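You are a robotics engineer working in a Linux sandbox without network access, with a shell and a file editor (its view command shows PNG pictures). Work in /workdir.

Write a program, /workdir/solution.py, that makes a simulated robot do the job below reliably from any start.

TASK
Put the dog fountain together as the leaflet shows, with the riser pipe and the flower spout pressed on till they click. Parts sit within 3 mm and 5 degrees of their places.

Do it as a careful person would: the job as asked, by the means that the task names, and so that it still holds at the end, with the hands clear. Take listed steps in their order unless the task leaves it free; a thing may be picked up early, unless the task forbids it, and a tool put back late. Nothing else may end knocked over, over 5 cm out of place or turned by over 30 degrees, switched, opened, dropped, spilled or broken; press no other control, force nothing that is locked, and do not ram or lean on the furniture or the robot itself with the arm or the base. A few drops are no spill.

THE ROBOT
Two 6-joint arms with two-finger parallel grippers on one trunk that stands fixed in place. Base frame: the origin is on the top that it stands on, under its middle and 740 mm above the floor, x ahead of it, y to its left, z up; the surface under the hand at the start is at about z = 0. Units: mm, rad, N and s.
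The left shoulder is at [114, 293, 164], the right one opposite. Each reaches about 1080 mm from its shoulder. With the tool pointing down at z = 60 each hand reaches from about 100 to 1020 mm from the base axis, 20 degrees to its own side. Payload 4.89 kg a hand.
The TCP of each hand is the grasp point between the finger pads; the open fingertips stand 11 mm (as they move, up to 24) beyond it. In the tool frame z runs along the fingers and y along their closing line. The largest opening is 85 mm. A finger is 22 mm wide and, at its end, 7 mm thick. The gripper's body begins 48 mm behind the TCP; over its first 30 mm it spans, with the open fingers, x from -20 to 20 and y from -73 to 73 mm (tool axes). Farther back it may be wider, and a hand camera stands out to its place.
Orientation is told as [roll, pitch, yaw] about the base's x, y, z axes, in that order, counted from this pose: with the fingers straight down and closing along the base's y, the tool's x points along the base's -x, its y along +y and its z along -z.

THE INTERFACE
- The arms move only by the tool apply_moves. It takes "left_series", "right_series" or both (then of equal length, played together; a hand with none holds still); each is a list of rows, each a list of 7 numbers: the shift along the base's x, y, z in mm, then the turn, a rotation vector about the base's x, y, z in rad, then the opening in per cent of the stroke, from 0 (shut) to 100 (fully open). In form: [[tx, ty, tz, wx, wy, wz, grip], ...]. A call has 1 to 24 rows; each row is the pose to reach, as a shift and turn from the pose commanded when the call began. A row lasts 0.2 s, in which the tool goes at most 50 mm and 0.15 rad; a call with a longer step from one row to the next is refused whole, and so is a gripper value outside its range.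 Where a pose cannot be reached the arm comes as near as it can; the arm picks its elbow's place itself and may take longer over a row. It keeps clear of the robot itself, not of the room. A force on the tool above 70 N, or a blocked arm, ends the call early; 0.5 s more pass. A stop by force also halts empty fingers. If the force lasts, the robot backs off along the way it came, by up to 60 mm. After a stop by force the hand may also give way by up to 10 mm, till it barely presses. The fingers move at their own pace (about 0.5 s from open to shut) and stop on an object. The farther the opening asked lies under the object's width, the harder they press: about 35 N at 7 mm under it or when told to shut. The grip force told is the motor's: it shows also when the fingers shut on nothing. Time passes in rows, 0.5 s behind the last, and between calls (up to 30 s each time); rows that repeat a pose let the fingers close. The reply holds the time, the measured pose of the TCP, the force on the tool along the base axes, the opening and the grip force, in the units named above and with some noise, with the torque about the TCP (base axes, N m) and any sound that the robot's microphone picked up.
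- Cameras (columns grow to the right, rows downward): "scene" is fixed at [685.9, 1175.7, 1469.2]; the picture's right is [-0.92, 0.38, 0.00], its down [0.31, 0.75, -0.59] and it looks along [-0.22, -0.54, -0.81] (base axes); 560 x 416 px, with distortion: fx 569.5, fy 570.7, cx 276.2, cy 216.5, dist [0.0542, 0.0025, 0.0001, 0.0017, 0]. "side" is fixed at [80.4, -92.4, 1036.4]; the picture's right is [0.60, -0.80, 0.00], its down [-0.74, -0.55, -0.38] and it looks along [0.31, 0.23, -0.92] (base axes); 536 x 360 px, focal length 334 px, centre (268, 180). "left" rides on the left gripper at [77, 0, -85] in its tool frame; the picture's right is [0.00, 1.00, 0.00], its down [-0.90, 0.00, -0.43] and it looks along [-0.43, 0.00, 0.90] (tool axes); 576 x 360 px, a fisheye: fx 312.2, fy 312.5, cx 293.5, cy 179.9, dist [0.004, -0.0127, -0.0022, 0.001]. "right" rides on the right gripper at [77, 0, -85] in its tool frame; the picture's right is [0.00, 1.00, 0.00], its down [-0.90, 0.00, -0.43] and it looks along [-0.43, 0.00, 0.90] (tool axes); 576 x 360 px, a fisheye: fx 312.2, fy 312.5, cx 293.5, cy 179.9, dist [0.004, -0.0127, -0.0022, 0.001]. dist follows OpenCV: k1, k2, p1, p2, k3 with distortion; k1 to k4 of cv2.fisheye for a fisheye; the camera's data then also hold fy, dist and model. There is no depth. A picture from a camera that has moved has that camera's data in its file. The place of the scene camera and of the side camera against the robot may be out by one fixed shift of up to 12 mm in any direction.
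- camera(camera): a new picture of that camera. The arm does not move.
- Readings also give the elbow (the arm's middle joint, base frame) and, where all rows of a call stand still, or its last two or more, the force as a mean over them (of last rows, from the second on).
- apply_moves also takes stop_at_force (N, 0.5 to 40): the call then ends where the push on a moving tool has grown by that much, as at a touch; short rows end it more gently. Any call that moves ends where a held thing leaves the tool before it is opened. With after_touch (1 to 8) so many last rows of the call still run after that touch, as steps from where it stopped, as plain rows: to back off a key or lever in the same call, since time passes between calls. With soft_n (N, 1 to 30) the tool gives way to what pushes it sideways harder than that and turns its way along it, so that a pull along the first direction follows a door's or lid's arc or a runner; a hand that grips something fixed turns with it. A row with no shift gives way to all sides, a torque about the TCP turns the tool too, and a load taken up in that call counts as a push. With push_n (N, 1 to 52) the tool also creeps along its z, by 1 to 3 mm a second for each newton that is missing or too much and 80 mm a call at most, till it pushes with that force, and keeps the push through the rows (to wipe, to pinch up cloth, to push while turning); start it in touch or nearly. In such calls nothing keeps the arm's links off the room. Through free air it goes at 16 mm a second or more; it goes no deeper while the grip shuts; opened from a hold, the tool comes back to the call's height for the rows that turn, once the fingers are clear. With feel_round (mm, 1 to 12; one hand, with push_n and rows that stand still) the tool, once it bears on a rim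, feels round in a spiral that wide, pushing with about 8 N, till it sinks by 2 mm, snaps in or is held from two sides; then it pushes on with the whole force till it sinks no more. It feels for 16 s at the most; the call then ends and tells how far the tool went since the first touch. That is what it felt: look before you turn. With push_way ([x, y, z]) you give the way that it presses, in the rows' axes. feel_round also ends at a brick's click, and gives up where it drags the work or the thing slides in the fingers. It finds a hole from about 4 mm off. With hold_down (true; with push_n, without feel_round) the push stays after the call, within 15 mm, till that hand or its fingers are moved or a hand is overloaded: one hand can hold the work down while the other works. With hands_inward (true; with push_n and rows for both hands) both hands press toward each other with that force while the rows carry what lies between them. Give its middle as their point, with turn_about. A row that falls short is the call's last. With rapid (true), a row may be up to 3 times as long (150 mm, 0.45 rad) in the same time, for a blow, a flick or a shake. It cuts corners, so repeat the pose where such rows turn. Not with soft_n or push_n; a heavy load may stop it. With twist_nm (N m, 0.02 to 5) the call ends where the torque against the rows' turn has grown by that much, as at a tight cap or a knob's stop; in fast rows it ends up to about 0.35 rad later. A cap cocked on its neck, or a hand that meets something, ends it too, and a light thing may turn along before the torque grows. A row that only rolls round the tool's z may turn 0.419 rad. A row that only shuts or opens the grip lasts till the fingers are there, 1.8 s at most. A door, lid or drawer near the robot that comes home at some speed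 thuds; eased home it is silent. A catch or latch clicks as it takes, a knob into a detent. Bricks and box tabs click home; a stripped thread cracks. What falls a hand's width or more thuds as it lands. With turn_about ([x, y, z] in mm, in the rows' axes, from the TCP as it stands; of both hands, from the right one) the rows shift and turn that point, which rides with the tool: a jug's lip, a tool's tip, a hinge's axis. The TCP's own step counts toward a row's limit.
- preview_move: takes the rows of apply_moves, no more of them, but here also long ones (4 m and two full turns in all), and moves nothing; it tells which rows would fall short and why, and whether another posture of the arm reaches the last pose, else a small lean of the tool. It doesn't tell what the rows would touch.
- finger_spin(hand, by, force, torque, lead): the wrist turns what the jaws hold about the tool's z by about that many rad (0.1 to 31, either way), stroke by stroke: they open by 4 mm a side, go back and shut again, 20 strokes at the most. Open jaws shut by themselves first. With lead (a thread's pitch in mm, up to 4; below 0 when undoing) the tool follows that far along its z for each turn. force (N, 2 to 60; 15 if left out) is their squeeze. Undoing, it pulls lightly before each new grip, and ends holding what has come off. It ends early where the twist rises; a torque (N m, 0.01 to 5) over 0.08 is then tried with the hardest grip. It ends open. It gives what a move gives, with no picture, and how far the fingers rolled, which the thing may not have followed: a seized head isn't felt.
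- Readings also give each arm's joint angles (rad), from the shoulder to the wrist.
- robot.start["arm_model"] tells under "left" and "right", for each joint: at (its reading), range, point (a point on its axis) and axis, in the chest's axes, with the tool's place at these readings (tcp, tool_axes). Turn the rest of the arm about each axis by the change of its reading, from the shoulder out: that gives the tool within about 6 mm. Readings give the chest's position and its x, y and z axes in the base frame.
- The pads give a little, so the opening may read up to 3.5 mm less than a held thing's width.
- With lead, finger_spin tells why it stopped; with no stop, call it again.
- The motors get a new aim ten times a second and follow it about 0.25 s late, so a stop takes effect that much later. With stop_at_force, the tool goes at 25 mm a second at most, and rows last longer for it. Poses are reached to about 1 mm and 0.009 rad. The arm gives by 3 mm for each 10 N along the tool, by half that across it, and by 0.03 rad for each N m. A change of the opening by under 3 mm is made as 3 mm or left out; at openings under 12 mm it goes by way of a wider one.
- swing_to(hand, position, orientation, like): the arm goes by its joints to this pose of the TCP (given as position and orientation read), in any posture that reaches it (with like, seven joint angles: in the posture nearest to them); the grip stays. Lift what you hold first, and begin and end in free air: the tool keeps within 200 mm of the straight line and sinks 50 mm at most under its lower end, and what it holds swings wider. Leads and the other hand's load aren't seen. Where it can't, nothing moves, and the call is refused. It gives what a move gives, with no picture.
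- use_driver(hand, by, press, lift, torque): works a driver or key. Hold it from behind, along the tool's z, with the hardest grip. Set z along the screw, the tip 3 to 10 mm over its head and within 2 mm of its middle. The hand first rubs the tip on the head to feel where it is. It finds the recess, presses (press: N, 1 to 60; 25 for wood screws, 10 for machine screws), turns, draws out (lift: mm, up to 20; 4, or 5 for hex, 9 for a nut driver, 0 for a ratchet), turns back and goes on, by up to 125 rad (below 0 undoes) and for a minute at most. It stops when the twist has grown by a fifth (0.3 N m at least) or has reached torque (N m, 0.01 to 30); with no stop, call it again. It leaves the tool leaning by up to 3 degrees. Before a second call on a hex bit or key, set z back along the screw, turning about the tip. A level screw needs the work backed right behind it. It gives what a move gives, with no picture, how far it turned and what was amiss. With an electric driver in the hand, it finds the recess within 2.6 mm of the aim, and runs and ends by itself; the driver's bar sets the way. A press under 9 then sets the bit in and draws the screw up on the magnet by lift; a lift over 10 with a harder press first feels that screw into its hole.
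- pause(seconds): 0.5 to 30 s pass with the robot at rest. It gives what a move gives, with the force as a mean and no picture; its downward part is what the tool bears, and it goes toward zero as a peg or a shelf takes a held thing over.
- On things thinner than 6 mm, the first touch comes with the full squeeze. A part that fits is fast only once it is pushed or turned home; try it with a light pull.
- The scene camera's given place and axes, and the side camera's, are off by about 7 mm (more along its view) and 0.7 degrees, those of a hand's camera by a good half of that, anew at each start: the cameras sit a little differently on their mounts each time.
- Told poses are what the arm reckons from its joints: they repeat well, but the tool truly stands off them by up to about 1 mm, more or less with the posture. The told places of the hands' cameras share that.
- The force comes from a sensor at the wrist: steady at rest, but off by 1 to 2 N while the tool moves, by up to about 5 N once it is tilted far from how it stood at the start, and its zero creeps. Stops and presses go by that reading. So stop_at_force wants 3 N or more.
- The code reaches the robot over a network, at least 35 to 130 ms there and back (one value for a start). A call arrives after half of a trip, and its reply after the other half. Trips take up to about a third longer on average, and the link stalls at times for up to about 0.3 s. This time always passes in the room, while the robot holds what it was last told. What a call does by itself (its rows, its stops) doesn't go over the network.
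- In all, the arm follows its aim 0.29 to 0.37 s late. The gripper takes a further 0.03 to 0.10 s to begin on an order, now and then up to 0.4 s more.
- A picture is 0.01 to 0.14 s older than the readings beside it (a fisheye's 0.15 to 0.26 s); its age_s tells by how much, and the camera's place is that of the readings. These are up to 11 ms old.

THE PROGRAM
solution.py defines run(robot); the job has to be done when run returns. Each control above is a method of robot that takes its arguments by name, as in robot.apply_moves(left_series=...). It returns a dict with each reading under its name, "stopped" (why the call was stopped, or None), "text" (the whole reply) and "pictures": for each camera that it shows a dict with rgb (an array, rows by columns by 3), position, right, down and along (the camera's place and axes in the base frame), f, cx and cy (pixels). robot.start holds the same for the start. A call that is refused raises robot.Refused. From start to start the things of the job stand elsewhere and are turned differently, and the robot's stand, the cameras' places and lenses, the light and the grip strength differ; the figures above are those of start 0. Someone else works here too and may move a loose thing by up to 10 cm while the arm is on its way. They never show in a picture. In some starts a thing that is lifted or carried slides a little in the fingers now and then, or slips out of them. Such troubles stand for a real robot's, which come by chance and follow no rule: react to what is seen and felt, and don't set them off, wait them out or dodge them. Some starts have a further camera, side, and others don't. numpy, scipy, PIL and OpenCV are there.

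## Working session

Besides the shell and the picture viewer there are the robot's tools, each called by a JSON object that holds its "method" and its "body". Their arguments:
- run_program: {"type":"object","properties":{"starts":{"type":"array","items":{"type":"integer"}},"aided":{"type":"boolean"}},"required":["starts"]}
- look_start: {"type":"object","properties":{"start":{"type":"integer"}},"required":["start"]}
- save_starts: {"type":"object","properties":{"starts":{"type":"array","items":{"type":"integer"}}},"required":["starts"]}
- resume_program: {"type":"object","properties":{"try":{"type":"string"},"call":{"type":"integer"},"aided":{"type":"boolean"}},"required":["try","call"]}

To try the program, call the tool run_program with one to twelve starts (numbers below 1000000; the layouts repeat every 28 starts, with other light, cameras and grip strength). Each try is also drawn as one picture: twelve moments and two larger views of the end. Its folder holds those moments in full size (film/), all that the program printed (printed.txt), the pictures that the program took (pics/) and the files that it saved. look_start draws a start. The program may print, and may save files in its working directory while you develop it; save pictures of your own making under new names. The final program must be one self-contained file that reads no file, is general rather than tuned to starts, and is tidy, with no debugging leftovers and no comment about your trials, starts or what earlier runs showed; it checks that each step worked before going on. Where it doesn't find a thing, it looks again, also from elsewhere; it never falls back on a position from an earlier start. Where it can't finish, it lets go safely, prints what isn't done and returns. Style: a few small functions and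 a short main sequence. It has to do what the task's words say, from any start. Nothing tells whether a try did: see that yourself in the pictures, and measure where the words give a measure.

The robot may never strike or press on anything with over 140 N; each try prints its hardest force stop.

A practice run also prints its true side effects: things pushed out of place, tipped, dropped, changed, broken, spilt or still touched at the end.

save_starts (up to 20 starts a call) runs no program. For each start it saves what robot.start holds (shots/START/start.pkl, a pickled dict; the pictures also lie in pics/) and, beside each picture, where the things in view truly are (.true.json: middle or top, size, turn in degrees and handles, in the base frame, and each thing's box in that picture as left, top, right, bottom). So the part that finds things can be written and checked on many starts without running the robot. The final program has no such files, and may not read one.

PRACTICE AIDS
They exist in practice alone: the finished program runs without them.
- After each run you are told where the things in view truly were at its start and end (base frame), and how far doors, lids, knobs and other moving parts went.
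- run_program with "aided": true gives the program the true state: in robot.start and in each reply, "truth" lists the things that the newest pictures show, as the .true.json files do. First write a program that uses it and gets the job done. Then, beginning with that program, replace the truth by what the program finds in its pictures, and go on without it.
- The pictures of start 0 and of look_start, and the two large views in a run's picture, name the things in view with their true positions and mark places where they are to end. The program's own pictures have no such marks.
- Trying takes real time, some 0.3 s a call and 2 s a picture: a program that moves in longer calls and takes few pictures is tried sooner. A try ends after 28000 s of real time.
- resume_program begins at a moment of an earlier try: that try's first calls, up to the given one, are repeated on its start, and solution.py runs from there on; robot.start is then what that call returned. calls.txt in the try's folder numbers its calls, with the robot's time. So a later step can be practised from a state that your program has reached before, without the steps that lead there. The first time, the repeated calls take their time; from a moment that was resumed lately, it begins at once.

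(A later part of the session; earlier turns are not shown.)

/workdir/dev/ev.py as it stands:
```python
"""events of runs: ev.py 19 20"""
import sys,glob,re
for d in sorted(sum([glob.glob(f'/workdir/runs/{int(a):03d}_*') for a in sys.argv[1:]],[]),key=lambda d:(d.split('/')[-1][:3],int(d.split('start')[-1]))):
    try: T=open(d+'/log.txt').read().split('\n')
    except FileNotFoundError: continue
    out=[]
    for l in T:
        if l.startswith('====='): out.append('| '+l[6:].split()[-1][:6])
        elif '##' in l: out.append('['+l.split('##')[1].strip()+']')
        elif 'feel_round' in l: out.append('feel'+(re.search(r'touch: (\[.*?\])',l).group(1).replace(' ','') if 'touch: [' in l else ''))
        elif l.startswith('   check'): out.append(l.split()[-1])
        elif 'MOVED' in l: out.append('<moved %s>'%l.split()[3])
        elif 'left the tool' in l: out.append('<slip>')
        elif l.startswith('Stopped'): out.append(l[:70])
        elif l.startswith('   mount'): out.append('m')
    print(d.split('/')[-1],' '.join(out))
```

{"method": "run_program", "body": {"starts": [7,13,14,15,16,17,18,19,20,21,22,23], "aided": true}}

```text
start 7: the program ran to its end; ended at 367 s after 244 calls; force stops 0; side effects: none; picture: runs/023_start7/film.png
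truly, at the start (base frame, mm): fountain basin middle [259.0, 144.0, 39.0], turned -98.0 degrees; cordless pump middle [222.0, 579.0, 21.0], turned -91.0 degrees; foam sleeve middle [406.0, 571.0, 11.0], turned -77.0 degrees; filter plate middle [293.0, 379.0, 11.0], turned -76.0 degrees; carbon filter middle [454.0, 217.0, 9.0], turned 21.0 degrees; carbon filter middle [451.0, 85.0, 9.0], turned 5.0 degrees; drinking dish middle [274.0, -86.0, 11.0], turned -92.0 degrees; riser pipe middle [201.0, -220.0, 33.0], turned -171.0 degrees; flower spout middle [393.0, -243.0, 17.0], turned -142.0 degrees; clay flowerpot middle [665.0, 730.0, 44.0], turned 180.0 degrees; leaflet middle [630.0, 179.0, 133.0], turned -86.0 degrees
truly, at the end (base frame, mm): fountain basin middle [259.0, 144.0, 39.0], turned -98.0 degrees; cordless pump middle [259.0, 144.0, 30.0], turned -58.0 degrees; foam sleeve middle [259.0, 144.0, 26.0], turned -72.0 degrees; filter plate middle [259.0, 145.0, 56.0], turned -91.0 degrees; carbon filter middle [260.0, 197.0, 57.0], turned -91.0 degrees; carbon filter middle [259.0, 93.0, 57.0], turned 89.0 degrees; drinking dish middle [259.0, 144.0, 81.0], turned -93.0 degrees; riser pipe middle [259.0, 144.0, 72.0], turned 137.0 degrees; flower spout middle [259.0, 144.0, 112.0], turned -90.0 degrees; clay flowerpot middle [675.0, -410.0, 44.0], turned 180.0 degrees; leaflet middle [630.0, 179.0, 133.0], turned -86.0 degrees

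start 13: the program ran to its end; ended at 419 s after 256 calls; force stops 0; side effects: none; picture: runs/023_start13/film.png
truly, at the start (base frame, mm): fountain basin middle [268.0, 141.0, 39.0], turned -90.0 degrees; cordless pump middle [195.0, 553.0, 21.0], turned -108.0 degrees; foam sleeve middle [408.0, 536.0, 11.0], turned -89.0 degrees; filter plate middle [281.0, 372.0, 11.0], turned -87.0 degrees; carbon filter middle [466.0, 226.0, 9.0], turned -10.0 degrees; carbon filter middle [472.0, 45.0, 9.0], turned 5.0 degrees; drinking dish middle [297.0, -87.0, 11.0], turned -96.0 degrees; riser pipe middle [278.0, -239.0, 33.0], turned 167.0 degrees; flower spout middle [374.0, -277.0, 17.0], turned 163.0 degrees; leaflet middle [648.0, 245.0, 133.0], turned -93.0 degrees; clay flowerpot middle [665.0, 730.0, 44.0], turned 180.0 degrees
truly, at the end (base frame, mm): fountain basin middle [267.0, 142.0, 39.0], turned -90.0 degrees; cordless pump middle [267.0, 142.0, 30.0], turned -157.0 degrees; foam sleeve middle [268.0, 142.0, 26.0], turned -88.0 degrees; filter plate middle [267.0, 141.0, 56.0], turned -90.0 degrees; carbon filter middle [267.0, 88.0, 57.0], turned 89.0 degrees; carbon filter middle [268.0, 192.0, 57.0], turned -90.0 degrees; drinking dish middle [268.0, 141.0, 81.0], turned -96.0 degrees; riser pipe middle [267.0, 142.0, 72.0], turned 168.0 degrees; flower spout middle [267.0, 142.0, 112.0], turned 151.0 degrees; clay flowerpot middle [675.0, -410.0, 44.0], turned 180.0 degrees; leaflet middle [648.0, 245.0, 133.0], turned -93.0 degrees

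start 14: the program ran to its end; ended at 368 s after 230 calls; force stops 0; side effects: none; picture: runs/023_start14/film.png
truly, at the start (base frame, mm): fountain basin middle [300.0, 136.0, 39.0], turned -86.0 degrees; cordless pump middle [243.0, 568.0, 21.0], turned -93.0 degrees; foam sleeve middle [376.0, 573.0, 11.0], turned -91.0 degrees; filter plate middle [270.0, 374.0, 11.0], turned -71.0 degrees; carbon filter middle [443.0, 196.0, 9.0], turned -4.0 degrees; carbon filter middle [471.0, -25.0, 9.0], turned -11.0 degrees; drinking dish middle [295.0, -85.0, 11.0], turned -90.0 degrees; riser pipe middle [332.0, -248.0, 33.0], turned 161.0 degrees; flower spout middle [468.0, -199.0, 17.0], turned -169.0 degrees; leaflet middle [617.0, 270.0, 133.0], turned -93.0 degrees; clay flowerpot middle [665.0, 730.0, 44.0], turned 180.0 degrees
truly, at the end (base frame, mm): fountain basin middle [300.0, 135.0, 39.0], turned -87.0 degrees; cordless pump middle [300.0, 135.0, 30.0], turned -125.0 degrees; filter plate middle [300.0, 135.0, 56.0], turned -91.0 degrees; carbon filter middle [299.0, 83.0, 57.0], turned 89.0 degrees; carbon filter middle [301.0, 187.0, 57.0], turned -91.0 degrees; drinking dish middle [300.0, 135.0, 81.0], turned -90.0 degrees; riser pipe middle [300.0, 135.0, 72.0], turned 161.0 degrees; flower spout middle [300.0, 135.0, 112.0], turned -150.0 degrees; leaflet middle [617.0, 270.0, 133.0], turned -93.0 degrees; clay flowerpot middle [675.0, -410.0, 44.0], turned 180.0 degrees

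start 15: the program ran to its end; ended at 414 s after 256 calls; force stops 0; side effects: none; picture: runs/023_start15/film.png
truly, at the start (base frame, mm): fountain basin middle [232.0, 143.0, 39.0], turned -85.0 degrees; cordless pump middle [229.0, 575.0, 21.0], turned -68.0 degrees; foam sleeve middle [327.0, 538.0, 11.0], turned -97.0 degrees; filter plate middle [259.0, 372.0, 11.0], turned -84.0 degrees; carbon filter middle [414.0, 271.0, 9.0], turned 17.0 degrees; carbon filter middle [401.0, 125.0, 9.0], turned -18.0 degrees; drinking dish middle [227.0, -95.0, 11.0], turned -87.0 degrees; riser pipe middle [179.0, -232.0, 33.0], turned 177.0 degrees; flower spout middle [382.0, -191.0, 17.0], turned 167.0 degrees; clay flowerpot middle [615.0, 730.0, 44.0], turned 180.0 degrees; leaflet middle [610.0, 95.0, 133.0], turned -89.0 degrees
truly, at the end (base frame, mm): fountain basin middle [232.0, 143.0, 39.0], turned -85.0 degrees; cordless pump middle [232.0, 142.0, 30.0], turned -100.0 degrees; foam sleeve middle [233.0, 142.0, 26.0], turned -106.0 degrees; filter plate middle [232.0, 143.0, 56.0], turned -91.0 degrees; carbon filter middle [233.0, 194.0, 57.0], turned -91.0 degrees; carbon filter middle [232.0, 91.0, 57.0], turned 89.0 degrees; drinking dish middle [233.0, 143.0, 81.0], turned -87.0 degrees; riser pipe middle [232.0, 142.0, 72.0], turned 122.0 degrees; flower spout middle [232.0, 142.0, 112.0], turned -150.0 degrees; clay flowerpot middle [625.0, -410.0, 44.0], turned 180.0 degrees

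start 16: the program ran to its end; ended at 358 s after 222 calls; force stops 0; side effects: none; picture: runs/023_start16/film.png
truly, at the start (base frame, mm): fountain basin middle [300.0, 137.0, 39.0], turned -89.0 degrees; cordless pump middle [194.0, 578.0, 21.0], turned -123.0 degrees; foam sleeve middle [469.0, 428.0, 11.0], turned -97.0 degrees; filter plate middle [295.0, 378.0, 11.0], turned -78.0 degrees; carbon filter middle [463.0, 292.0, 9.0], turned 3.0 degrees; carbon filter middle [476.0, 85.0, 9.0], turned 22.0 degrees; drinking dish middle [252.0, -88.0, 11.0], turned -93.0 degrees; riser pipe middle [319.0, -272.0, 33.0], turned -148.0 degrees; flower spout middle [422.0, -260.0, 17.0], turned -178.0 degrees; leaflet middle [639.0, 213.0, 133.0], turned -84.0 degrees
truly, at the end (base frame, mm): fountain basin middle [300.0, 137.0, 39.0], turned -89.0 degrees; cordless pump middle [301.0, 137.0, 30.0], turned -173.0 degrees; foam sleeve middle [301.0, 136.0, 26.0], turned -105.0 degrees; filter plate middle [302.0, 137.0, 56.0], turned -91.0 degrees; carbon filter middle [303.0, 189.0, 57.0], turned -91.0 degrees; carbon filter middle [301.0, 85.0, 57.0], turned 90.0 degrees; drinking dish middle [301.0, 137.0, 81.0], turned -93.0 degrees; riser pipe middle [301.0, 137.0, 72.0], turned -157.0 degrees; flower spout middle [301.0, 137.0, 112.0], turned -150.0 degrees; clay flowerpot middle [675.0, -410.0, 44.0], turned 180.0 degrees; leaflet middle [639.0, 213.0, 133.0], turned -84.0 degrees

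start 17: the program ran to its end; ended at 438 s after 289 calls; force stops 0; side effects: none; picture: runs/023_start17/film.png
truly, at the start (base frame, mm): fountain basin middle [297.0, 136.0, 39.0], turned -94.0 degrees; cordless pump middle [138.0, 548.0, 21.0], turned -56.0 degrees; foam sleeve middle [468.0, 552.0, 11.0], turned -55.0 degrees; filter plate middle [255.0, 374.0, 11.0], turned -76.0 degrees; carbon filter middle [426.0, 339.0, 9.0], turned -14.0 degrees; carbon filter middle [450.0, 72.0, 9.0], turned 6.0 degrees; drinking dish middle [296.0, -95.0, 11.0], turned -93.0 degrees; riser pipe middle [152.0, -213.0, 33.0], turned 163.0 degrees; flower spout middle [357.0, -250.0, 17.0], turned -152.0 degrees; leaflet middle [622.0, 249.0, 133.0], turned -80.0 degrees
truly, at the end (base frame, mm): fountain basin middle [297.0, 136.0, 39.0], turned -94.0 degrees; filter plate middle [298.0, 136.0, 56.0], turned -89.0 degrees; carbon filter middle [299.0, 83.0, 57.0], turned 91.0 degrees; carbon filter middle [299.0, 187.0, 57.0], turned -89.0 degrees; drinking dish middle [298.0, 136.0, 81.0], turned -94.0 degrees; riser pipe middle [298.0, 136.0, 72.0], turned 95.0 degrees; flower spout middle [298.0, 136.0, 112.0], turned 150.0 degrees; leaflet middle [622.0, 249.0, 133.0], turned -80.0 degrees; clay flowerpot middle [675.0, -410.0, 44.0], turned 180.0 degrees

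start 18: the program ran to its end; ended at 396 s after 240 calls; force stops 0; side effects: none; picture: runs/023_start18/film.png
truly, at the start (base frame, mm): fountain basin middle [257.0, 132.0, 39.0], turned -89.0 degrees; cordless pump middle [186.0, 559.0, 21.0], turned -75.0 degrees; foam sleeve middle [455.0, 527.0, 11.0], turned -119.0 degrees; filter plate middle [291.0, 372.0, 11.0], turned -78.0 degrees; carbon filter middle [422.0, 206.0, 9.0], turned -36.0 degrees; carbon filter middle [369.0, -44.0, 9.0], turned -3.0 degrees; drinking dish middle [205.0, -93.0, 11.0], turned -96.0 degrees; riser pipe middle [134.0, -233.0, 33.0], turned 179.0 degrees; flower spout middle [316.0, -281.0, 17.0], turned -175.0 degrees; leaflet middle [639.0, 39.0, 133.0], turned -98.0 degrees; clay flowerpot middle [665.0, 730.0, 44.0], turned 180.0 degrees
truly, at the end (base frame, mm): fountain basin middle [235.0, 181.0, 39.0], turned -87.0 degrees; foam sleeve middle [235.0, 181.0, 26.0], turned -114.0 degrees; filter plate middle [236.0, 181.0, 56.0], turned -90.0 degrees; carbon filter middle [234.0, 233.0, 57.0], turned -90.0 degrees; carbon filter middle [236.0, 129.0, 57.0], turned 91.0 degrees; drinking dish middle [236.0, 181.0, 81.0], turned -89.0 degrees; riser pipe middle [235.0, 181.0, 72.0], turned 112.0 degrees; flower spout middle [316.0, -282.0, 17.0], turned -175.0 degrees; clay flowerpot middle [675.0, -410.0, 44.0], turned 180.0 degrees
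Stopped, since the way of the flower spout is blocked. Not done: flower spout

start 19: the program ran to its end; ended at 363 s after 234 calls; force stops 0; side effects: none; picture: runs/023_start19/film.png
truly, at the start (base frame, mm): fountain basin middle [294.0, 145.0, 39.0], turned -88.0 degrees; cordless pump middle [201.0, 570.0, 21.0], turned -77.0 degrees; foam sleeve middle [298.0, 584.0, 11.0], turned -72.0 degrees; filter plate middle [288.0, 381.0, 11.0], turned -83.0 degrees; carbon filter middle [448.0, 274.0, 9.0], turned 3.0 degrees; carbon filter middle [460.0, 26.0, 9.0], turned 31.0 degrees; drinking dish middle [282.0, -79.0, 11.0], turned -91.0 degrees; riser pipe middle [188.0, -219.0, 33.0], turned 155.0 degrees; flower spout middle [331.0, -286.0, 17.0], turned -147.0 degrees; leaflet middle [631.0, 234.0, 133.0], turned -94.0 degrees; clay flowerpot middle [665.0, 730.0, 44.0], turned 180.0 degrees
truly, at the end (base frame, mm): fountain basin middle [293.0, 144.0, 39.0], turned -89.0 degrees; cordless pump middle [292.0, 144.0, 30.0], turned -124.0 degrees; foam sleeve middle [293.0, 145.0, 26.0], turned -75.0 degrees; filter plate middle [293.0, 144.0, 56.0], turned -89.0 degrees; carbon filter middle [293.0, 91.0, 57.0], turned 91.0 degrees; carbon filter middle [292.0, 195.0, 57.0], turned -89.0 degrees; drinking dish middle [293.0, 145.0, 81.0], turned -91.0 degrees; riser pipe middle [292.0, 144.0, 72.0], turned 108.0 degrees; flower spout middle [292.0, 144.0, 112.0], turned -150.0 degrees; leaflet middle [631.0, 234.0, 133.0], turned -94.0 degrees; clay flowerpot middle [675.0, -410.0, 44.0], turned 180.0 degrees

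start 20: the program ran to its end; ended at 385 s after 259 calls; force stops 0; side effects: none; picture: runs/023_start20/film.png
truly, at the start (base frame, mm): fountain basin middle [296.0, 102.0, 39.0], turned -89.0 degrees; cordless pump middle [277.0, 527.0, 21.0], turned -106.0 degrees; foam sleeve middle [467.0, 491.0, 11.0], turned -86.0 degrees; filter plate middle [261.0, 347.0, 11.0], turned -89.0 degrees; carbon filter middle [405.0, 263.0, 9.0], turned 5.0 degrees; carbon filter middle [457.0, 45.0, 9.0], turned 40.0 degrees; drinking dish middle [210.0, -130.0, 11.0], turned -79.0 degrees; riser pipe middle [159.0, -294.0, 33.0], turned 159.0 degrees; flower spout middle [480.0, -218.0, 17.0], turned 144.0 degrees; leaflet middle [630.0, 91.0, 133.0], turned -89.0 degrees
truly, at the end (base frame, mm): fountain basin middle [201.0, 103.0, 39.0], turned -90.0 degrees; cordless pump middle [200.0, 104.0, 30.0], turned -139.0 degrees; foam sleeve middle [201.0, 103.0, 26.0], turned -82.0 degrees; filter plate middle [200.0, 104.0, 56.0], turned -89.0 degrees; carbon filter middle [200.0, 52.0, 57.0], turned 91.0 degrees; carbon filter middle [200.0, 156.0, 57.0], turned -89.0 degrees; drinking dish middle [200.0, 104.0, 81.0], turned -79.0 degrees; riser pipe middle [200.0, 104.0, 72.0], turned 109.0 degrees; flower spout middle [200.0, 104.0, 112.0], turned 89.0 degrees; clay flowerpot middle [675.0, -460.0, 44.0], turned 180.0 degrees

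start 21: the program ran to its end; ended at 491 s after 293 calls; force stops 0; side effects: none; picture: runs/023_start21/film.png
truly, at the start (base frame, mm): fountain basin middle [279.0, 138.0, 39.0], turned -88.0 degrees; cordless pump middle [264.0, 584.0, 21.0], turned -75.0 degrees; foam sleeve middle [427.0, 502.0, 11.0], turned -89.0 degrees; filter plate middle [273.0, 387.0, 11.0], turned -83.0 degrees; carbon filter middle [436.0, 291.0, 9.0], turned 29.0 degrees; carbon filter middle [433.0, 154.0, 9.0], turned 2.0 degrees; drinking dish middle [298.0, -90.0, 11.0], turned -92.0 degrees; riser pipe middle [353.0, -244.0, 33.0], turned -151.0 degrees; flower spout middle [456.0, -202.0, 17.0], turned 150.0 degrees; leaflet middle [627.0, 280.0, 133.0], turned -77.0 degrees; clay flowerpot middle [665.0, 730.0, 44.0], turned 180.0 degrees; clay flowerpot middle [675.0, -410.0, 44.0], turned 180.0 degrees
truly, at the end (base frame, mm): fountain basin middle [278.0, 139.0, 39.0], turned -89.0 degrees; cordless pump middle [279.0, 140.0, 30.0], turned -111.0 degrees; foam sleeve middle [279.0, 140.0, 26.0], turned -93.0 degrees; filter plate middle [280.0, 140.0, 56.0], turned -91.0 degrees; carbon filter middle [280.0, 88.0, 57.0], turned 89.0 degrees; carbon filter middle [281.0, 191.0, 57.0], turned -91.0 degrees; drinking dish middle [279.0, 140.0, 81.0], turned -93.0 degrees; riser pipe middle [279.0, 140.0, 72.0], turned -158.0 degrees; flower spout middle [279.0, 140.0, 112.0], turned 150.0 degrees; leaflet middle [661.0, 288.0, 133.0], turned -83.0 degrees; clay flowerpot middle [675.0, -410.0, 44.0], turned 180.0 degrees

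start 22: the program ran to its end; ended at 356 s after 217 calls; force stops 0; side effects: none; picture: runs/023_start22/film.png
truly, at the start (base frame, mm): fountain basin middle [248.0, 140.0, 39.0], turned -98.0 degrees; cordless pump middle [282.0, 563.0, 21.0], turned -82.0 degrees; foam sleeve middle [483.0, 491.0, 11.0], turned -121.0 degrees; filter plate middle [295.0, 385.0, 11.0], turned -70.0 degrees; carbon filter middle [506.0, 154.0, 9.0], turned 35.0 degrees; carbon filter middle [469.0, 51.0, 9.0], turned 20.0 degrees; drinking dish middle [287.0, -91.0, 11.0], turned -93.0 degrees; riser pipe middle [286.0, -248.0, 33.0], turned 142.0 degrees; flower spout middle [431.0, -271.0, 17.0], turned 148.0 degrees; leaflet middle [662.0, 236.0, 133.0], turned -90.0 degrees; clay flowerpot middle [675.0, -410.0, 44.0], turned 180.0 degrees
truly, at the end (base frame, mm): fountain basin middle [248.0, 140.0, 39.0], turned -98.0 degrees; cordless pump middle [248.0, 140.0, 30.0], turned -116.0 degrees; foam sleeve middle [248.0, 140.0, 26.0], turned -119.0 degrees; filter plate middle [247.0, 141.0, 56.0], turned -90.0 degrees; carbon filter middle [247.0, 194.0, 57.0], turned -90.0 degrees; carbon filter middle [247.0, 89.0, 57.0], turned 90.0 degrees; drinking dish middle [248.0, 140.0, 81.0], turned -93.0 degrees; riser pipe middle [248.0, 140.0, 72.0], turned 143.0 degrees; flower spout middle [248.0, 140.0, 112.0], turned 91.0 degrees; clay flowerpot middle [675.0, -410.0, 44.0], turned 180.0 degrees; leaflet middle [662.0, 236.0, 133.0], turned -90.0 degrees

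start 23: the program ran to its end; ended at 466 s after 275 calls; force stops 0; side effects: none; picture: runs/023_start23/film.png
truly, at the start (base frame, mm): fountain basin middle [247.0, 144.0, 39.0], turned -98.0 degrees; cordless pump middle [238.0, 548.0, 21.0], turned -108.0 degrees; foam sleeve middle [335.0, 544.0, 11.0], turned -84.0 degrees; filter plate middle [288.0, 384.0, 11.0], turned -73.0 degrees; carbon filter middle [443.0, 241.0, 9.0], turned 9.0 degrees; carbon filter middle [440.0, -42.0, 9.0], turned -28.0 degrees; drinking dish middle [247.0, -90.0, 11.0], turned -89.0 degrees; riser pipe middle [304.0, -259.0, 33.0], turned 178.0 degrees; flower spout middle [426.0, -273.0, 17.0], turned 179.0 degrees; leaflet middle [595.0, 267.0, 133.0], turned -90.0 degrees; clay flowerpot middle [665.0, 730.0, 44.0], turned 180.0 degrees
truly, at the end (base frame, mm): fountain basin middle [247.0, 144.0, 39.0], turned -98.0 degrees; filter plate middle [247.0, 144.0, 56.0], turned -87.0 degrees; carbon filter middle [244.0, 195.0, 57.0], turned -86.0 degrees; carbon filter middle [249.0, 91.0, 57.0], turned 93.0 degrees; drinking dish middle [247.0, 144.0, 81.0], turned -89.0 degrees; riser pipe middle [247.0, 144.0, 72.0], turned -178.0 degrees; flower spout middle [247.0, 144.0, 112.0], turned 150.0 degrees; leaflet middle [595.0, 267.0, 133.0], turned -90.0 degrees; clay flowerpot middle [675.0, -410.0, 44.0], turned 180.0 degrees
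```

```bash
cd /workdir/dev && python ev.py 23
```

```text
023_start7 m m | pump [pick_up failed] [pick_up failed] 0.73 | sleeve 1.0 | pipe 1.0 | plate 0.82 | filter 0.79 | filter feel[-1.3,0.5,-5.4] 0.84 | dish 0.94 | spout 0.99
023_start13 m m | pump 0.68 | sleeve 1.0 | pipe 1.0 | plate 0.93 | filter feel[-1.3,2.4,-5.5] 0.76 | filter feel[-5.5,3.2,-4.6] <moved pump> <moved pipe> 0.29 0.45 [is_seated failed] [take_out] [put_back] feel[-2.4,-2.8,-4.7] 0.82 | dish 0.88 | spout 1.0
023_start14 m m | pump 0.71 | sleeve 1.0 | pipe 0.99 | plate feel[-0.7,-2.1,-0.5] 0.83 | filter [pick_up failed] feel[-0.8,1.4,-7.0] 0.8 | filter feel[-2.7,-1.0,-6.1] 0.81 | dish 0.88 | spout 1.0
023_start15 m m | pump 0.74 | sleeve 1.0 | pipe 0.93 | plate 0.85 | filter 0.75 | filter feel[-0.2,0.5,-7.1] 0.79 | dish [pick_up failed] [pick_up failed] 0.89 | spout <slip> [bring_over raised Dropped()] 1.0
023_start16 m m | pump 0.67 | sleeve 1.0 | pipe 0.97 | plate 0.92 | filter feel[-0.3,1.6,-5.9] 0.74 | filter 0.81 | dish 0.82 | spout 1.0
023_start17 m m | pump [pick_up failed] [pick_up failed] 0.74 | sleeve 1.0 | pipe 0.93 | plate 0.88 | filter feel[0.0,1.2,-5.7] 0.73 | filter [plan_grasp failed] 0.75 | dish <slip> [bring_over raised Dropped()] 0.92 | spout 1.0
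023_start18 <moved basin> m m m | pump 0.74 | sleeve 1.0 | pipe 0.92 | plate 0.82 | filter 0.79 | filter feel[-0.9,-0.6,-5.6] 0.75 | dish feel[-3.1,0.0,-22.6] 0.92 | spout [bring_over raised Stuck('the way of the flower spout is blocked')] [put_back] Stopped, since the way of the flower spout is blocked. Not done: flowe
023_start19 m m | pump 0.7 | sleeve 1.0 | pipe 1.0 | plate 0.87 | filter feel[-0.9,-1.7,0.1] <moved plate> 0.8 | filter [plan_grasp failed] 0.81 | dish 0.84 | spout 0.98
023_start20 <moved basin> <moved basin> m m m | pump 0.71 | sleeve 1.0 | pipe 0.7 | plate 0.81 | filter feel[-1.2,2.7,-5.4] 0.79 | filter [plan_grasp failed] feel[-0.6,-0.1,-5.1] 0.81 | dish 0.81 | spout 1.0
023_start21 m m | pump 0.74 | sleeve [pick_up failed] [pick_up failed] 1.0 | pipe 1.0 | plate 0.93 | filter <moved [627.0,> [pick_up failed] 0.78 | filter [plan_grasp failed] feel[1.2,5.5,-1.4] <moved pump> <moved sleeve> <moved plate> <moved pipe> <moved plate> feel[-5.4,4.2,-3.9] <moved plate> 0.48 0.35 [is_seated failed] [take_out] [put_back] 0.81 | dish 0.85 | spout 1.0
023_start22 m m | pump 0.84 | sleeve 1.0 | pipe 0.99 | plate 0.84 | filter feel[-1.5,1.8,-5.5] 0.78 | filter feel[-3.8,0.8,-5.3] 0.79 | dish 0.84 | spout 0.99
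023_start23 m m m | pump 0.71 | sleeve 0.07 0.07 [is_seated failed] [nudge] 0.39 0.32 [is_seated failed] [nudge] 0.12 0.07 [is_seated failed] [nudge] 0.3 0.42 [is_seated failed] [nudge] 1.0 | pipe 0.97 | plate 0.94 | filter feel[-0.4,-2.8,0.2] <moved plate> 0.83 | filter feel[-1.5,0.1,-5.4] 0.82 | dish 0.92 | spout 1.0
```

```bash
cd /workdir/dev; ls; cat build.sh; wc -l p*.py; cat p4_main.py
```

```text
ba.py
ba2.py
ba3.py
build.sh
ev.py
exp1.py
exp2.py
fshape.py
geo.py
lib0.py
lv.py
mkx.py
mont.py
p1_models.py
p2_vision.py
p3_arm.py
p4_main.py
p4_old.txt
p4_old2.txt
p9_dev.py
r2.py
rect.py
rz.py
slides.py
st.pkl
st2.pkl
t10.py
t11.py
t2.py
t3.py
t4.py
t5.py
t6.py
t7.py
t8.py
t9.py
th.py
tv.py
x1.py
x_harness.py
xa.txt
xb.txt
z.py
#!/bin/bash
cd /workdir/dev
cat p1_models.py p2_vision.py p3_arm.py p4_main.py "$@" > ../solution.py && python -m py_compile ../solution.py && echo built
  190 p1_models.py
  217 p2_vision.py
  125 p3_arm.py
  450 p4_main.py
   99 p9_dev.py
 1081 total


# ---------------------------------------------------------------- finding

SURE = 0.72                              # the quality of a sighting that can be trusted
WORKSPACE = ((350, 140), (280, 560))     # middle and half extent of the table top within reach
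CALIBRATION = [(0, 0, 175, 0, 0), (0, 30, 175, -1.3, 0), (50, -70, 190, 0, 0.4), (20, 0, 105, 0, 0),
               (0, 70, 175, 0, 0), (0, -30, 175, 1.3, 0)]


class Stuck(Exception):
    """A step that cannot be finished."""


class Bench:
    """The two arms and what is known of the table."""

    def __init__(self, robot):
        self.arms = [Arm(robot, side) for side in ("left", "right")]
        self.fountain = None  # where the basin stands
        self.loose = []       # (part, pose) of the parts last seen on the table
        self.done = []        # the parts that are in place

    def use(self, arm):
        """Gets the other arm out of this one's way."""
        for other in self.arms:
            if other is not arm:
                other.travel(other.lookouts()[0])
        return arm

    def arm_for(self, pose):
        return self.use(min(self.arms, key=lambda arm: apart(arm.base, pose.pos)))

    def sightings(self, part, view, centre, reach):
        """Where a view shows the part standing on the table."""
        taken = [(self.fountain.pos, BASIN.radius), *((arm.base, 120) for arm in self.arms),
                 *((pose.pos, known.radius) for known, pose in self.loose if known.radius > 50)]
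        found = [s.pose for s in search(part, view, centre, reach) if s.quality > SURE]
        return [pose for pose in found if all(apart(pose.pos, middle) > radius for middle, radius in taken)]

    def survey(self, view, part):
        for pose in self.sightings(part, view, *WORKSPACE):
            if all(apart(pose.pos, known.pos) > 30 for _, known in self.loose):
                self.loose.append((part, pose))

    def note(self, part, pose):
        """Puts the part first on the list of loose things, instead of whatever was noted at its place."""
        self.loose = [(part, pose), *(entry for entry in self.loose if apart(entry[1].pos, pose.pos) > 30)]

    def last_seen(self, part):
        """Takes the part off the list of loose things, looking over the table for it if need be."""
        tour = [(arm, stance) for stances in zip(*(arm.lookouts() for arm in self.arms))
                for arm, stance in zip(self.arms, stances)]
        for arm, stance in tour:
            if any(known is part for known, _ in self.loose):
                break
            self.use(arm).travel(stance)
            self.survey(arm.look(), part)
        for index, (known, _) in enumerate(self.loose):
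            if known is part:
                return self.loose.pop(index)[1]
        raise Stuck(f"the {part.name} was not found")


def calibrate(bench, arm):
    """Finds the basin and, from views all round it, how the arm's camera sits. Returns views of the table."""
    bench.use(arm)
    overviews = []
    for stance in arm.lookouts():
        arm.travel(stance)
        overviews.append(arm.look())
        if len(overviews) < 2:
            continue
        for guess in search(BASIN, overviews[-1], *WORKSPACE)[:1]:
            views = [overviews[-1]]
            for offset in CALIBRATION:
                arm.travel(np.add(offset, [*guess.pose.pos[:2], 0, 0, 0]), 0)
                views.append(arm.look())
            mount, basin = fit_mount(views, guess.pose)
            if min(quality(BASIN, basin, view) for view in views) > SURE:
                arm.mount, bench.fountain = mount, basin
                for view in overviews:
                    view.mount = mount
                return overviews
    raise Stuck("the basin was not found")


# ---------------------------------------------------------------- picking up

HOVER = 65.0   # over the grasp, where the camera looks right at the part
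CARRY = 125.0  # height of a carried part's foot: over the basin and the riser in it


class Dropped(Exception):
    """The part has left the fingers."""


def grasp_stance(part, pose, yaw, lean):
    """Where the pads meet the part's middle, with their lowest corner at the part's height for the tips."""
    along = hand_rot(yaw, lean)[:, 2]
    contact = pose([0, 0, part.tips + 11 * np.sin(abs(lean)) + 6 * np.cos(lean)])
    return np.array([*(contact - (finger_reach(part.width) - 6) * along), yaw, lean])


def open_for(part):
    return min(OPEN, part.width + (7 if part is PLATE else 14))


class Load:
    """A part that stands at a pose, and how an arm's fingers hold it once they have gripped it there."""

    def __init__(self, arm, part, pose, yaw, lean):
        self.arm, self.part = arm, part
        self.shape = SQUEEZED if part is SLEEVE else part
        self.origin = pose if part.period else upright(*pose.pos, yaw)
        self.grasp = grasp_stance(part, pose, yaw, lean)
        self.held = self.as_gripped = hand_pose(self.grasp).inverse() @ self.origin

    @property
    def pose(self):
        return self.arm.tool @ self.held

    def stance_at(self, place, yaw):
        """The stance with this yaw that holds the part upright with its foot at a place."""
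        lean = np.arctan2(self.held.rot[0, 2], -self.held.rot[2, 2])
        return np.array([*(place - hand_rot(yaw, lean) @ self.held.pos), yaw, lean])

    def stance_for(self, target, handy):
        """The stance, with its yaw near a handy one, that brings the part to a target pose."""
        turn = target.yaw - (hand_pose(self.stance_at(target.pos, handy)) @ self.held).yaw
        return self.stance_at(target.pos, handy + wrap(turn, self.part.period or 1e-6))

    def is_held(self):
        return self.shape.width - 3.5 < self.arm.gap < self.part.width + 3.5

    def grip(self):
        """Shuts the fingers. Tells whether they hold the part."""
        self.arm.set_fingers(self.shape.grip)
        self.held = self.as_gripped = self.arm.tool.inverse() @ self.origin
        return self.is_held()

    def check_grip(self):
        if "left the tool" in str(self.arm.reply["stopped"]) or not self.is_held():
            raise Dropped

    def carry(self, path):
        arrived = self.arm.follow(path)
        self.check_grip()
        if not arrived:
            raise Stuck(f"the way of the {self.part.name} is blocked")

    def look(self):
        """Takes a picture and finds in it how far the part has slid in the fingers."""
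        view = self.arm.look()
        gripped, now, axes = view.tool @ self.as_gripped, self.pose, turn_by(view.tool.yaw * UP)
        fits = [fit(self.shape, gripped.nudged([0, aside, slide, 0, 0, 0], axes), view, IN_FINGERS, axes, (3, 2))
                for aside in (0, -1.3, 1.3) for slide in range(-16, 13, 2)]
        best = max(fits, key=lambda seen: seen.quality - 0.008 * abs(seen.pose.pos[2] - now.pos[2]))
        print("      in hand", best.pose.pos - gripped.pos, round(best.quality, 2))
        if best.quality > 0.5:
            self.held = view.tool.inverse() @ best.pose
        view.screens = [(self.pose, [(0.8 * self.part.radius, 0, self.part.height / 2), *self.part.solids])]
        return view

    def let_go(self):
        self.arm.set_fingers(max(self.arm.opening, self.part.width + 7))
        self.arm.follow([raised(self.arm.aim, HOVER)])
        self.arm.set_fingers(OPEN)


def clearance(bench, part, grasp):
    """The least level distance between the open fingers and a thing that reaches up to them, and its place."""
    shares = np.mgrid[0:1:3j, 0:1:3j, 0:1:3j].reshape(3, -1).T
    points = hand_pose(grasp)(np.concatenate([low + shares * (high - low) for low, high in finger_boxes(open_for(part), 0)]))
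    gaps = [(apart(point, pose.pos) - thing.radius, pose) for thing, pose in [*bench.loose, (BASIN, bench.fountain)]
            for point in points[points[:, 2] < thing.height + 3]]
    return min(gaps, key=lambda gap: gap[0], default=(np.inf, None))


def plan_grasp(bench, part):
    """A grasp with the least lean with which an arm reaches the part, clear of its neighbours, or None."""
    pose = bench.last_seen(part)
    arm = bench.arm_for(pose)
    leeway = [-0.7, -0.35, 0, 0.35, 0.7] if part is PLATE else [0]  # the fingers pass between the pockets
    yaws = np.add.outer(pose.yaw + (part.period or 0.3) * np.arange(-6, 7), leeway).ravel()

    def cost(yaw):
        room, _ = clearance(bench, part, grasp_stance(part, pose, yaw, 0))
        return abs(yaw - arm.handy_yaw(pose.pos)) + max(0, 12 - room) / 4
    yaws = sorted(yaws[np.abs(yaws) < 2], key=cost)[:3]
    plans = (Load(arm, part, pose, yaw, lean) for lean in (0, 0.12, 0.24, 0.36, 0.48, 0.58) for yaw in yaws)
    return next((plan for plan in plans
                 if arm.reaches(plan.grasp) and arm.reaches(plan.stance_for(*planned_seat(bench, plan)))), None)


def drag(load, way):
    """Slides a flat part over the table with the fingertips on its top. Returns its new pose."""
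    arm, yaw = load.arm, wrap(np.arctan2(way[1], way[0]), np.pi)
    top = np.r_[load.origin([0, 0, load.part.height + finger_reach(14)]), yaw, 0]
    arm.opening = 14
    arm.follow([raised(top, HOVER), raised(top, 12)])
    arm.creep(raised(top, -3), 4)
    arm.follow([arm.aim + np.r_[way, 0, 0]], speed=5, push_n=6)
    arm.follow([raised(arm.aim, HOVER)])
    return Pose(load.origin.rot, load.origin.pos + way)


def close_in(load):
    """Goes down round the part, makes sure that it is still there and grips it. Tells whether it is held."""
    arm = load.arm
    arm.opening = open_for(load.part)
    arm.follow([raised(load.grasp, 45)])
    if arm.creep(load.grasp):
        there = fit(load.part, load.origin, arm.look())
        if there.quality > 0.4 and apart(there.pose.pos, load.origin.pos) < 2.5 and load.grip():
            return True
    load.let_go()
    return False


def pick_up(bench, plan):
    """Goes to the part, looks at it afresh and grips it. Returns the load, or None if it has to be tried again."""
    arm, part, guess = plan.arm, plan.part, plan.origin
    arm.travel(raised(plan.grasp, HOVER))
    view = arm.look()
    found = bench.sightings(part, view, guess.pos, 15) or bench.sightings(part, view, guess.pos, 120)
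    if not found:
        return None
    pose = found[0]
    turn = wrap(pose.yaw - guess.yaw, part.period or 1e-6)
    if apart(pose.pos, guess.pos) < 12 and abs(turn) < 0.25:
        load = Load(arm, part, pose, plan.grasp[3] + turn, plan.grasp[4])
        room, neighbour = clearance(bench, part, load.grasp)
        if part is FILTER and room < 0:
            pose = drag(load, (10 - room) * unit(pose.pos - neighbour.pos))
        elif close_in(load):
            return load
    bench.note(part, pose)
    return None


def put_back(bench, load):
    """Sets the part down where it came from."""
    down = load.stance_for(load.origin, load.grasp[3])
    load.arm.travel(raised(down, 30), down[2] + CARRY)
    load.arm.creep(raised(down, -3))
    load.let_go()
    bench.note(load.part, load.origin)


# ---------------------------------------------------------------- putting in

def sight_fountain(bench, view):
    """Finds the middle of the fountain afresh. Returns how far it has moved, or None if it is not seen."""
    mark = DISH if DISH in bench.done else RIM
    for reach in (10, 120):
        for seen in search(mark, view, bench.fountain.pos, reach, mark.seat)[:1]:
            if seen.quality > 0.6:
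                before, bench.fountain = bench.fountain, upright(*seen.pose.pos[:2])
                return apart(before.pos, bench.fountain.pos)
    return None


def planned_seat(bench, load):
    """Where the part is to go, and a handy yaw for the hand there: the pockets lie to the left and right."""
    if load.part is not FILTER:
        return bench.fountain @ upright(0, 0, load.part.seat, np.pi / 2), load.arm.handy_yaw(bench.fountain.pos)
    yaw = np.pi / 2 if bench.done[-1] is PLATE else -np.pi / 2
    return bench.fountain @ upright(0, 0, FILTER.seat, yaw) @ upright(-POCKET_OFFSET, 0), yaw


def sight_seat(bench, plan, view):
    """The part's seat as the view shows it, or None."""
    part, (seat, _) = plan.part, planned_seat(bench, plan)
    if part is FILTER:
        plate = best_turn(POCKET, upright(*bench.fountain.pos[:2], PLATE.seat, seat.yaw), view, np.pi, IN_BASIN)
        plate = fit(POCKET, plate.pose, view, windows=(2.5, 2, 2))
        print("      pocket", plate.pose.pos, round(plate.pose.yaw, 3), round(plate.quality, 2))
        return plate.pose @ upright(-POCKET_OFFSET, 0, FILTER.seat - PLATE.seat) if plate.quality > SURE else None
    mark = AIMED_AT[part]
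    for seen in search(mark, view, seat.pos, 5, mark.seat):
        if seen.quality > 0.5 and apart(seen.pose.pos, seat.pos) < 5:
            return upright(*seen.pose.pos[:2], part.seat, seat.yaw)
    return None


def find_seat(bench, plan):
    """Looks at the seat with the hand still empty, and from where it looks at the part, so that errors cancel."""
    arm = plan.arm
    arm.opening = OPEN
    for ahead, higher in ((0, 0), (0, 0), (30, 20), (0, 0), (40, 90), (0, 0), (-15, 20)):
        arm.travel(plan.stance_for(*planned_seat(bench, plan)) + [ahead, 0, HOVER + higher, 0, 0])
        view = arm.look()
        moved = sight_fountain(bench, view)
        seat = sight_seat(bench, plan, view) if moved is not None and moved < 15 else None
        if seat:
            return seat
    raise Stuck(f"the place for the {plan.part.name} was not found")


def bring_over(bench, load, seat):
    """Carries the part to just over its seat, unless the fountain has moved. Tells whether it is there."""
    arm, part = load.arm, load.part
    _, handy = planned_seat(bench, load)
    aside, inward = 135 if part.radius > 50 else 0, -np.copysign(1, bench.fountain.pos[1])
    load.carry([raised(arm.aim, 88)])
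    for further, higher in ((0, 0), (30, 30), (60, 80)):
        over = load.stance_at(bench.fountain([0, inward * (aside + further), CARRY + higher]), handy)
        load.carry(arm.route(over, over[2]))
        moved = sight_fountain(bench, load.look())
        if moved is not None:
            break
    if moved is None or moved > 6:
        return False
    ready = raised(load.stance_for(seat, handy), part.entry - part.seat + 12)
    load.carry([np.r_[ready[:2], arm.aim[2], ready[3:]], ready])
    load.look()
    load.carry([raised(load.stance_for(seat, handy), part.entry - part.seat + 6)])
    return True


def is_down(load):
    """Whether the part has reached its seat. Where the hand is too high for that, the part may have slid in it."""
    load.check_grip()
    print("   stopped over the seat by", round(load.pose.pos[2] - load.part.seat, 2), load.pose.pos)
    if load.pose.pos[2] - load.part.seat > 3.5 and not load.arm.heard_snap:
        load.look()
    return load.pose.pos[2] - load.part.seat <= 3.5 or load.arm.heard_snap


def lower_in(load, seat):
    """Lowers the part onto its seat and presses it till it clicks, if it is to. Tells whether it is home."""
    arm = load.arm
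    arm.heard_snap = False
    for reach in (3, 5):
        arm.creep(raised(load.stance_for(seat, arm.aim[3]), -3.5))
        if is_down(load):
            break
        arm.play([arm.aim] * 2, push_n=9, feel_round=reach, push_way=[0, 0, -1])
        if is_down(load):
            break
        load.carry([raised(load.stance_for(seat, arm.aim[3]), load.pose.pos[2] - load.part.seat + 5)])
    else:
        return False
    for force in (15, 25, 35):
        if load.part.snaps and not arm.heard_snap:
            arm.creep(raised(arm.aim, -12), force)
    return arm.heard_snap or not load.part.snaps


def jiggle(arm, depth):
    """Shakes the sleeve between loose fingers while they sink, so that it slips down over the pump."""
    arm.set_fingers(SLEEVE.width + 1)
    sideways = np.r_[hand_rot(*arm.aim[3:])[:, 1], 0, 0]
    arm.follow([raised(arm.aim + shift * sideways, -depth * count / 5)
                for count, shift in enumerate((1.5, -1.5, 2.5, -2.5, 0), 1)], speed=1.5)


def slip_on(load, seat):
    """Sets the squeezed sleeve on top of the pump, where it may spring round."""
    load.arm.creep(raised(load.stance_for(seat, load.arm.aim[3]), SLEEVE.height), 4)
    load.check_grip()
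    jiggle(load.arm, 14)
    return True


def nudge(load, seat, yaw):
    """Rights a sleeve that hangs cocked on the pump."""
    beside = np.r_[seat([0, 0, 35]), yaw, 0]
    load.arm.opening = SLEEVE.width + 22
    load.arm.follow([raised(beside, 55), raised(beside, 35)])
    load.arm.creep(beside)
    jiggle(load.arm, 5)
    load.let_go()


def is_seated(arm, part, seat):
    """Whether the part is seen lying level on its seat, from where the hand is or from a little way off."""
    for shift in ([0, 0, 0, 0, 0], [25, 0, 25, 0, 0]):
        arm.follow([arm.aim + shift])
        seen = fit(part, seat, arm.look(), ON_SEAT)
        print("   check", seen.pose.pos - seat.pos, round(seen.quality, 2))
        if seen.quality > 0.55 and apart(seen.pose.pos, seat.pos) < 5 and abs(seen.pose.pos[2] - part.seat) < 3:
            return True
    return False


def take_out(load, seat):
    """Grips a part again that does not lie right on its seat."""
    arm = load.arm
    down = load.stance_for(seat, arm.aim[3])
    arm.opening = open_for(load.part) + 8 * (load.part is SLEEVE)
    arm.follow([raised(down, HOVER), raised(down, 45)])
    arm.creep(down)
    arm.set_fingers(load.shape.grip)
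    load.check_grip()


def put_in(bench, load, seat):
    """Sets the part in and lets go. Tells whether it sits there; if it does not, it is in the hand."""
    if not (bring_over(bench, load, seat) and (slip_on if load.part is SLEEVE else lower_in)(load, seat)):
        return False
    load.let_go()
    nudges = [np.pi / 2, 0, np.pi / 4, -np.pi / 4] if load.part is SLEEVE else []
    while not is_seated(load.arm, load.part, seat):
        if load.part.snaps:
            raise Stuck(f"the {load.part.name} has clicked but is not seen in its place")
        if not nudges:
            take_out(load, seat)
            return False
        nudge(load, seat, nudges.pop(0))
    return True


def install(bench, part):
    for _ in range(10):
        plan = plan_grasp(bench, part)
        seat = plan and find_seat(bench, plan)
        load = plan and pick_up(bench, plan)
        if not load:
            continue
        try:
            if put_in(bench, load, seat):
                bench.done.append(part)
                return
        except Dropped:
            bench.note(part, upright(*load.pose.pos[:2], 0, load.pose.yaw))
            load.let_go()
            load.arm.look()
        finally:
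            if load.is_held():
                put_back(bench, load)
    raise Stuck(f"the {part.name} could not be put in")


def run(robot):
    bench = Bench(robot)
    try:
        for arm in bench.arms:
            arm.travel(arm.lookouts()[0], 340)
        views = [view for arm in reversed(bench.arms) for view in calibrate(bench, arm)]
        for part in sorted(set(STEPS), key=lambda part: -part.radius):
            for view in views[1::2] + views[::2]:
                if sum(known is part for known, _ in bench.loose) < STEPS.count(part):
                    bench.survey(view, part)
        for part in STEPS:
            install(bench, part)
    except Stuck as trouble:
        print(f"Stopped, since {trouble}. Not done:", ", ".join(part.name for part in STEPS[len(bench.done):]))
    bench.use(None)
```

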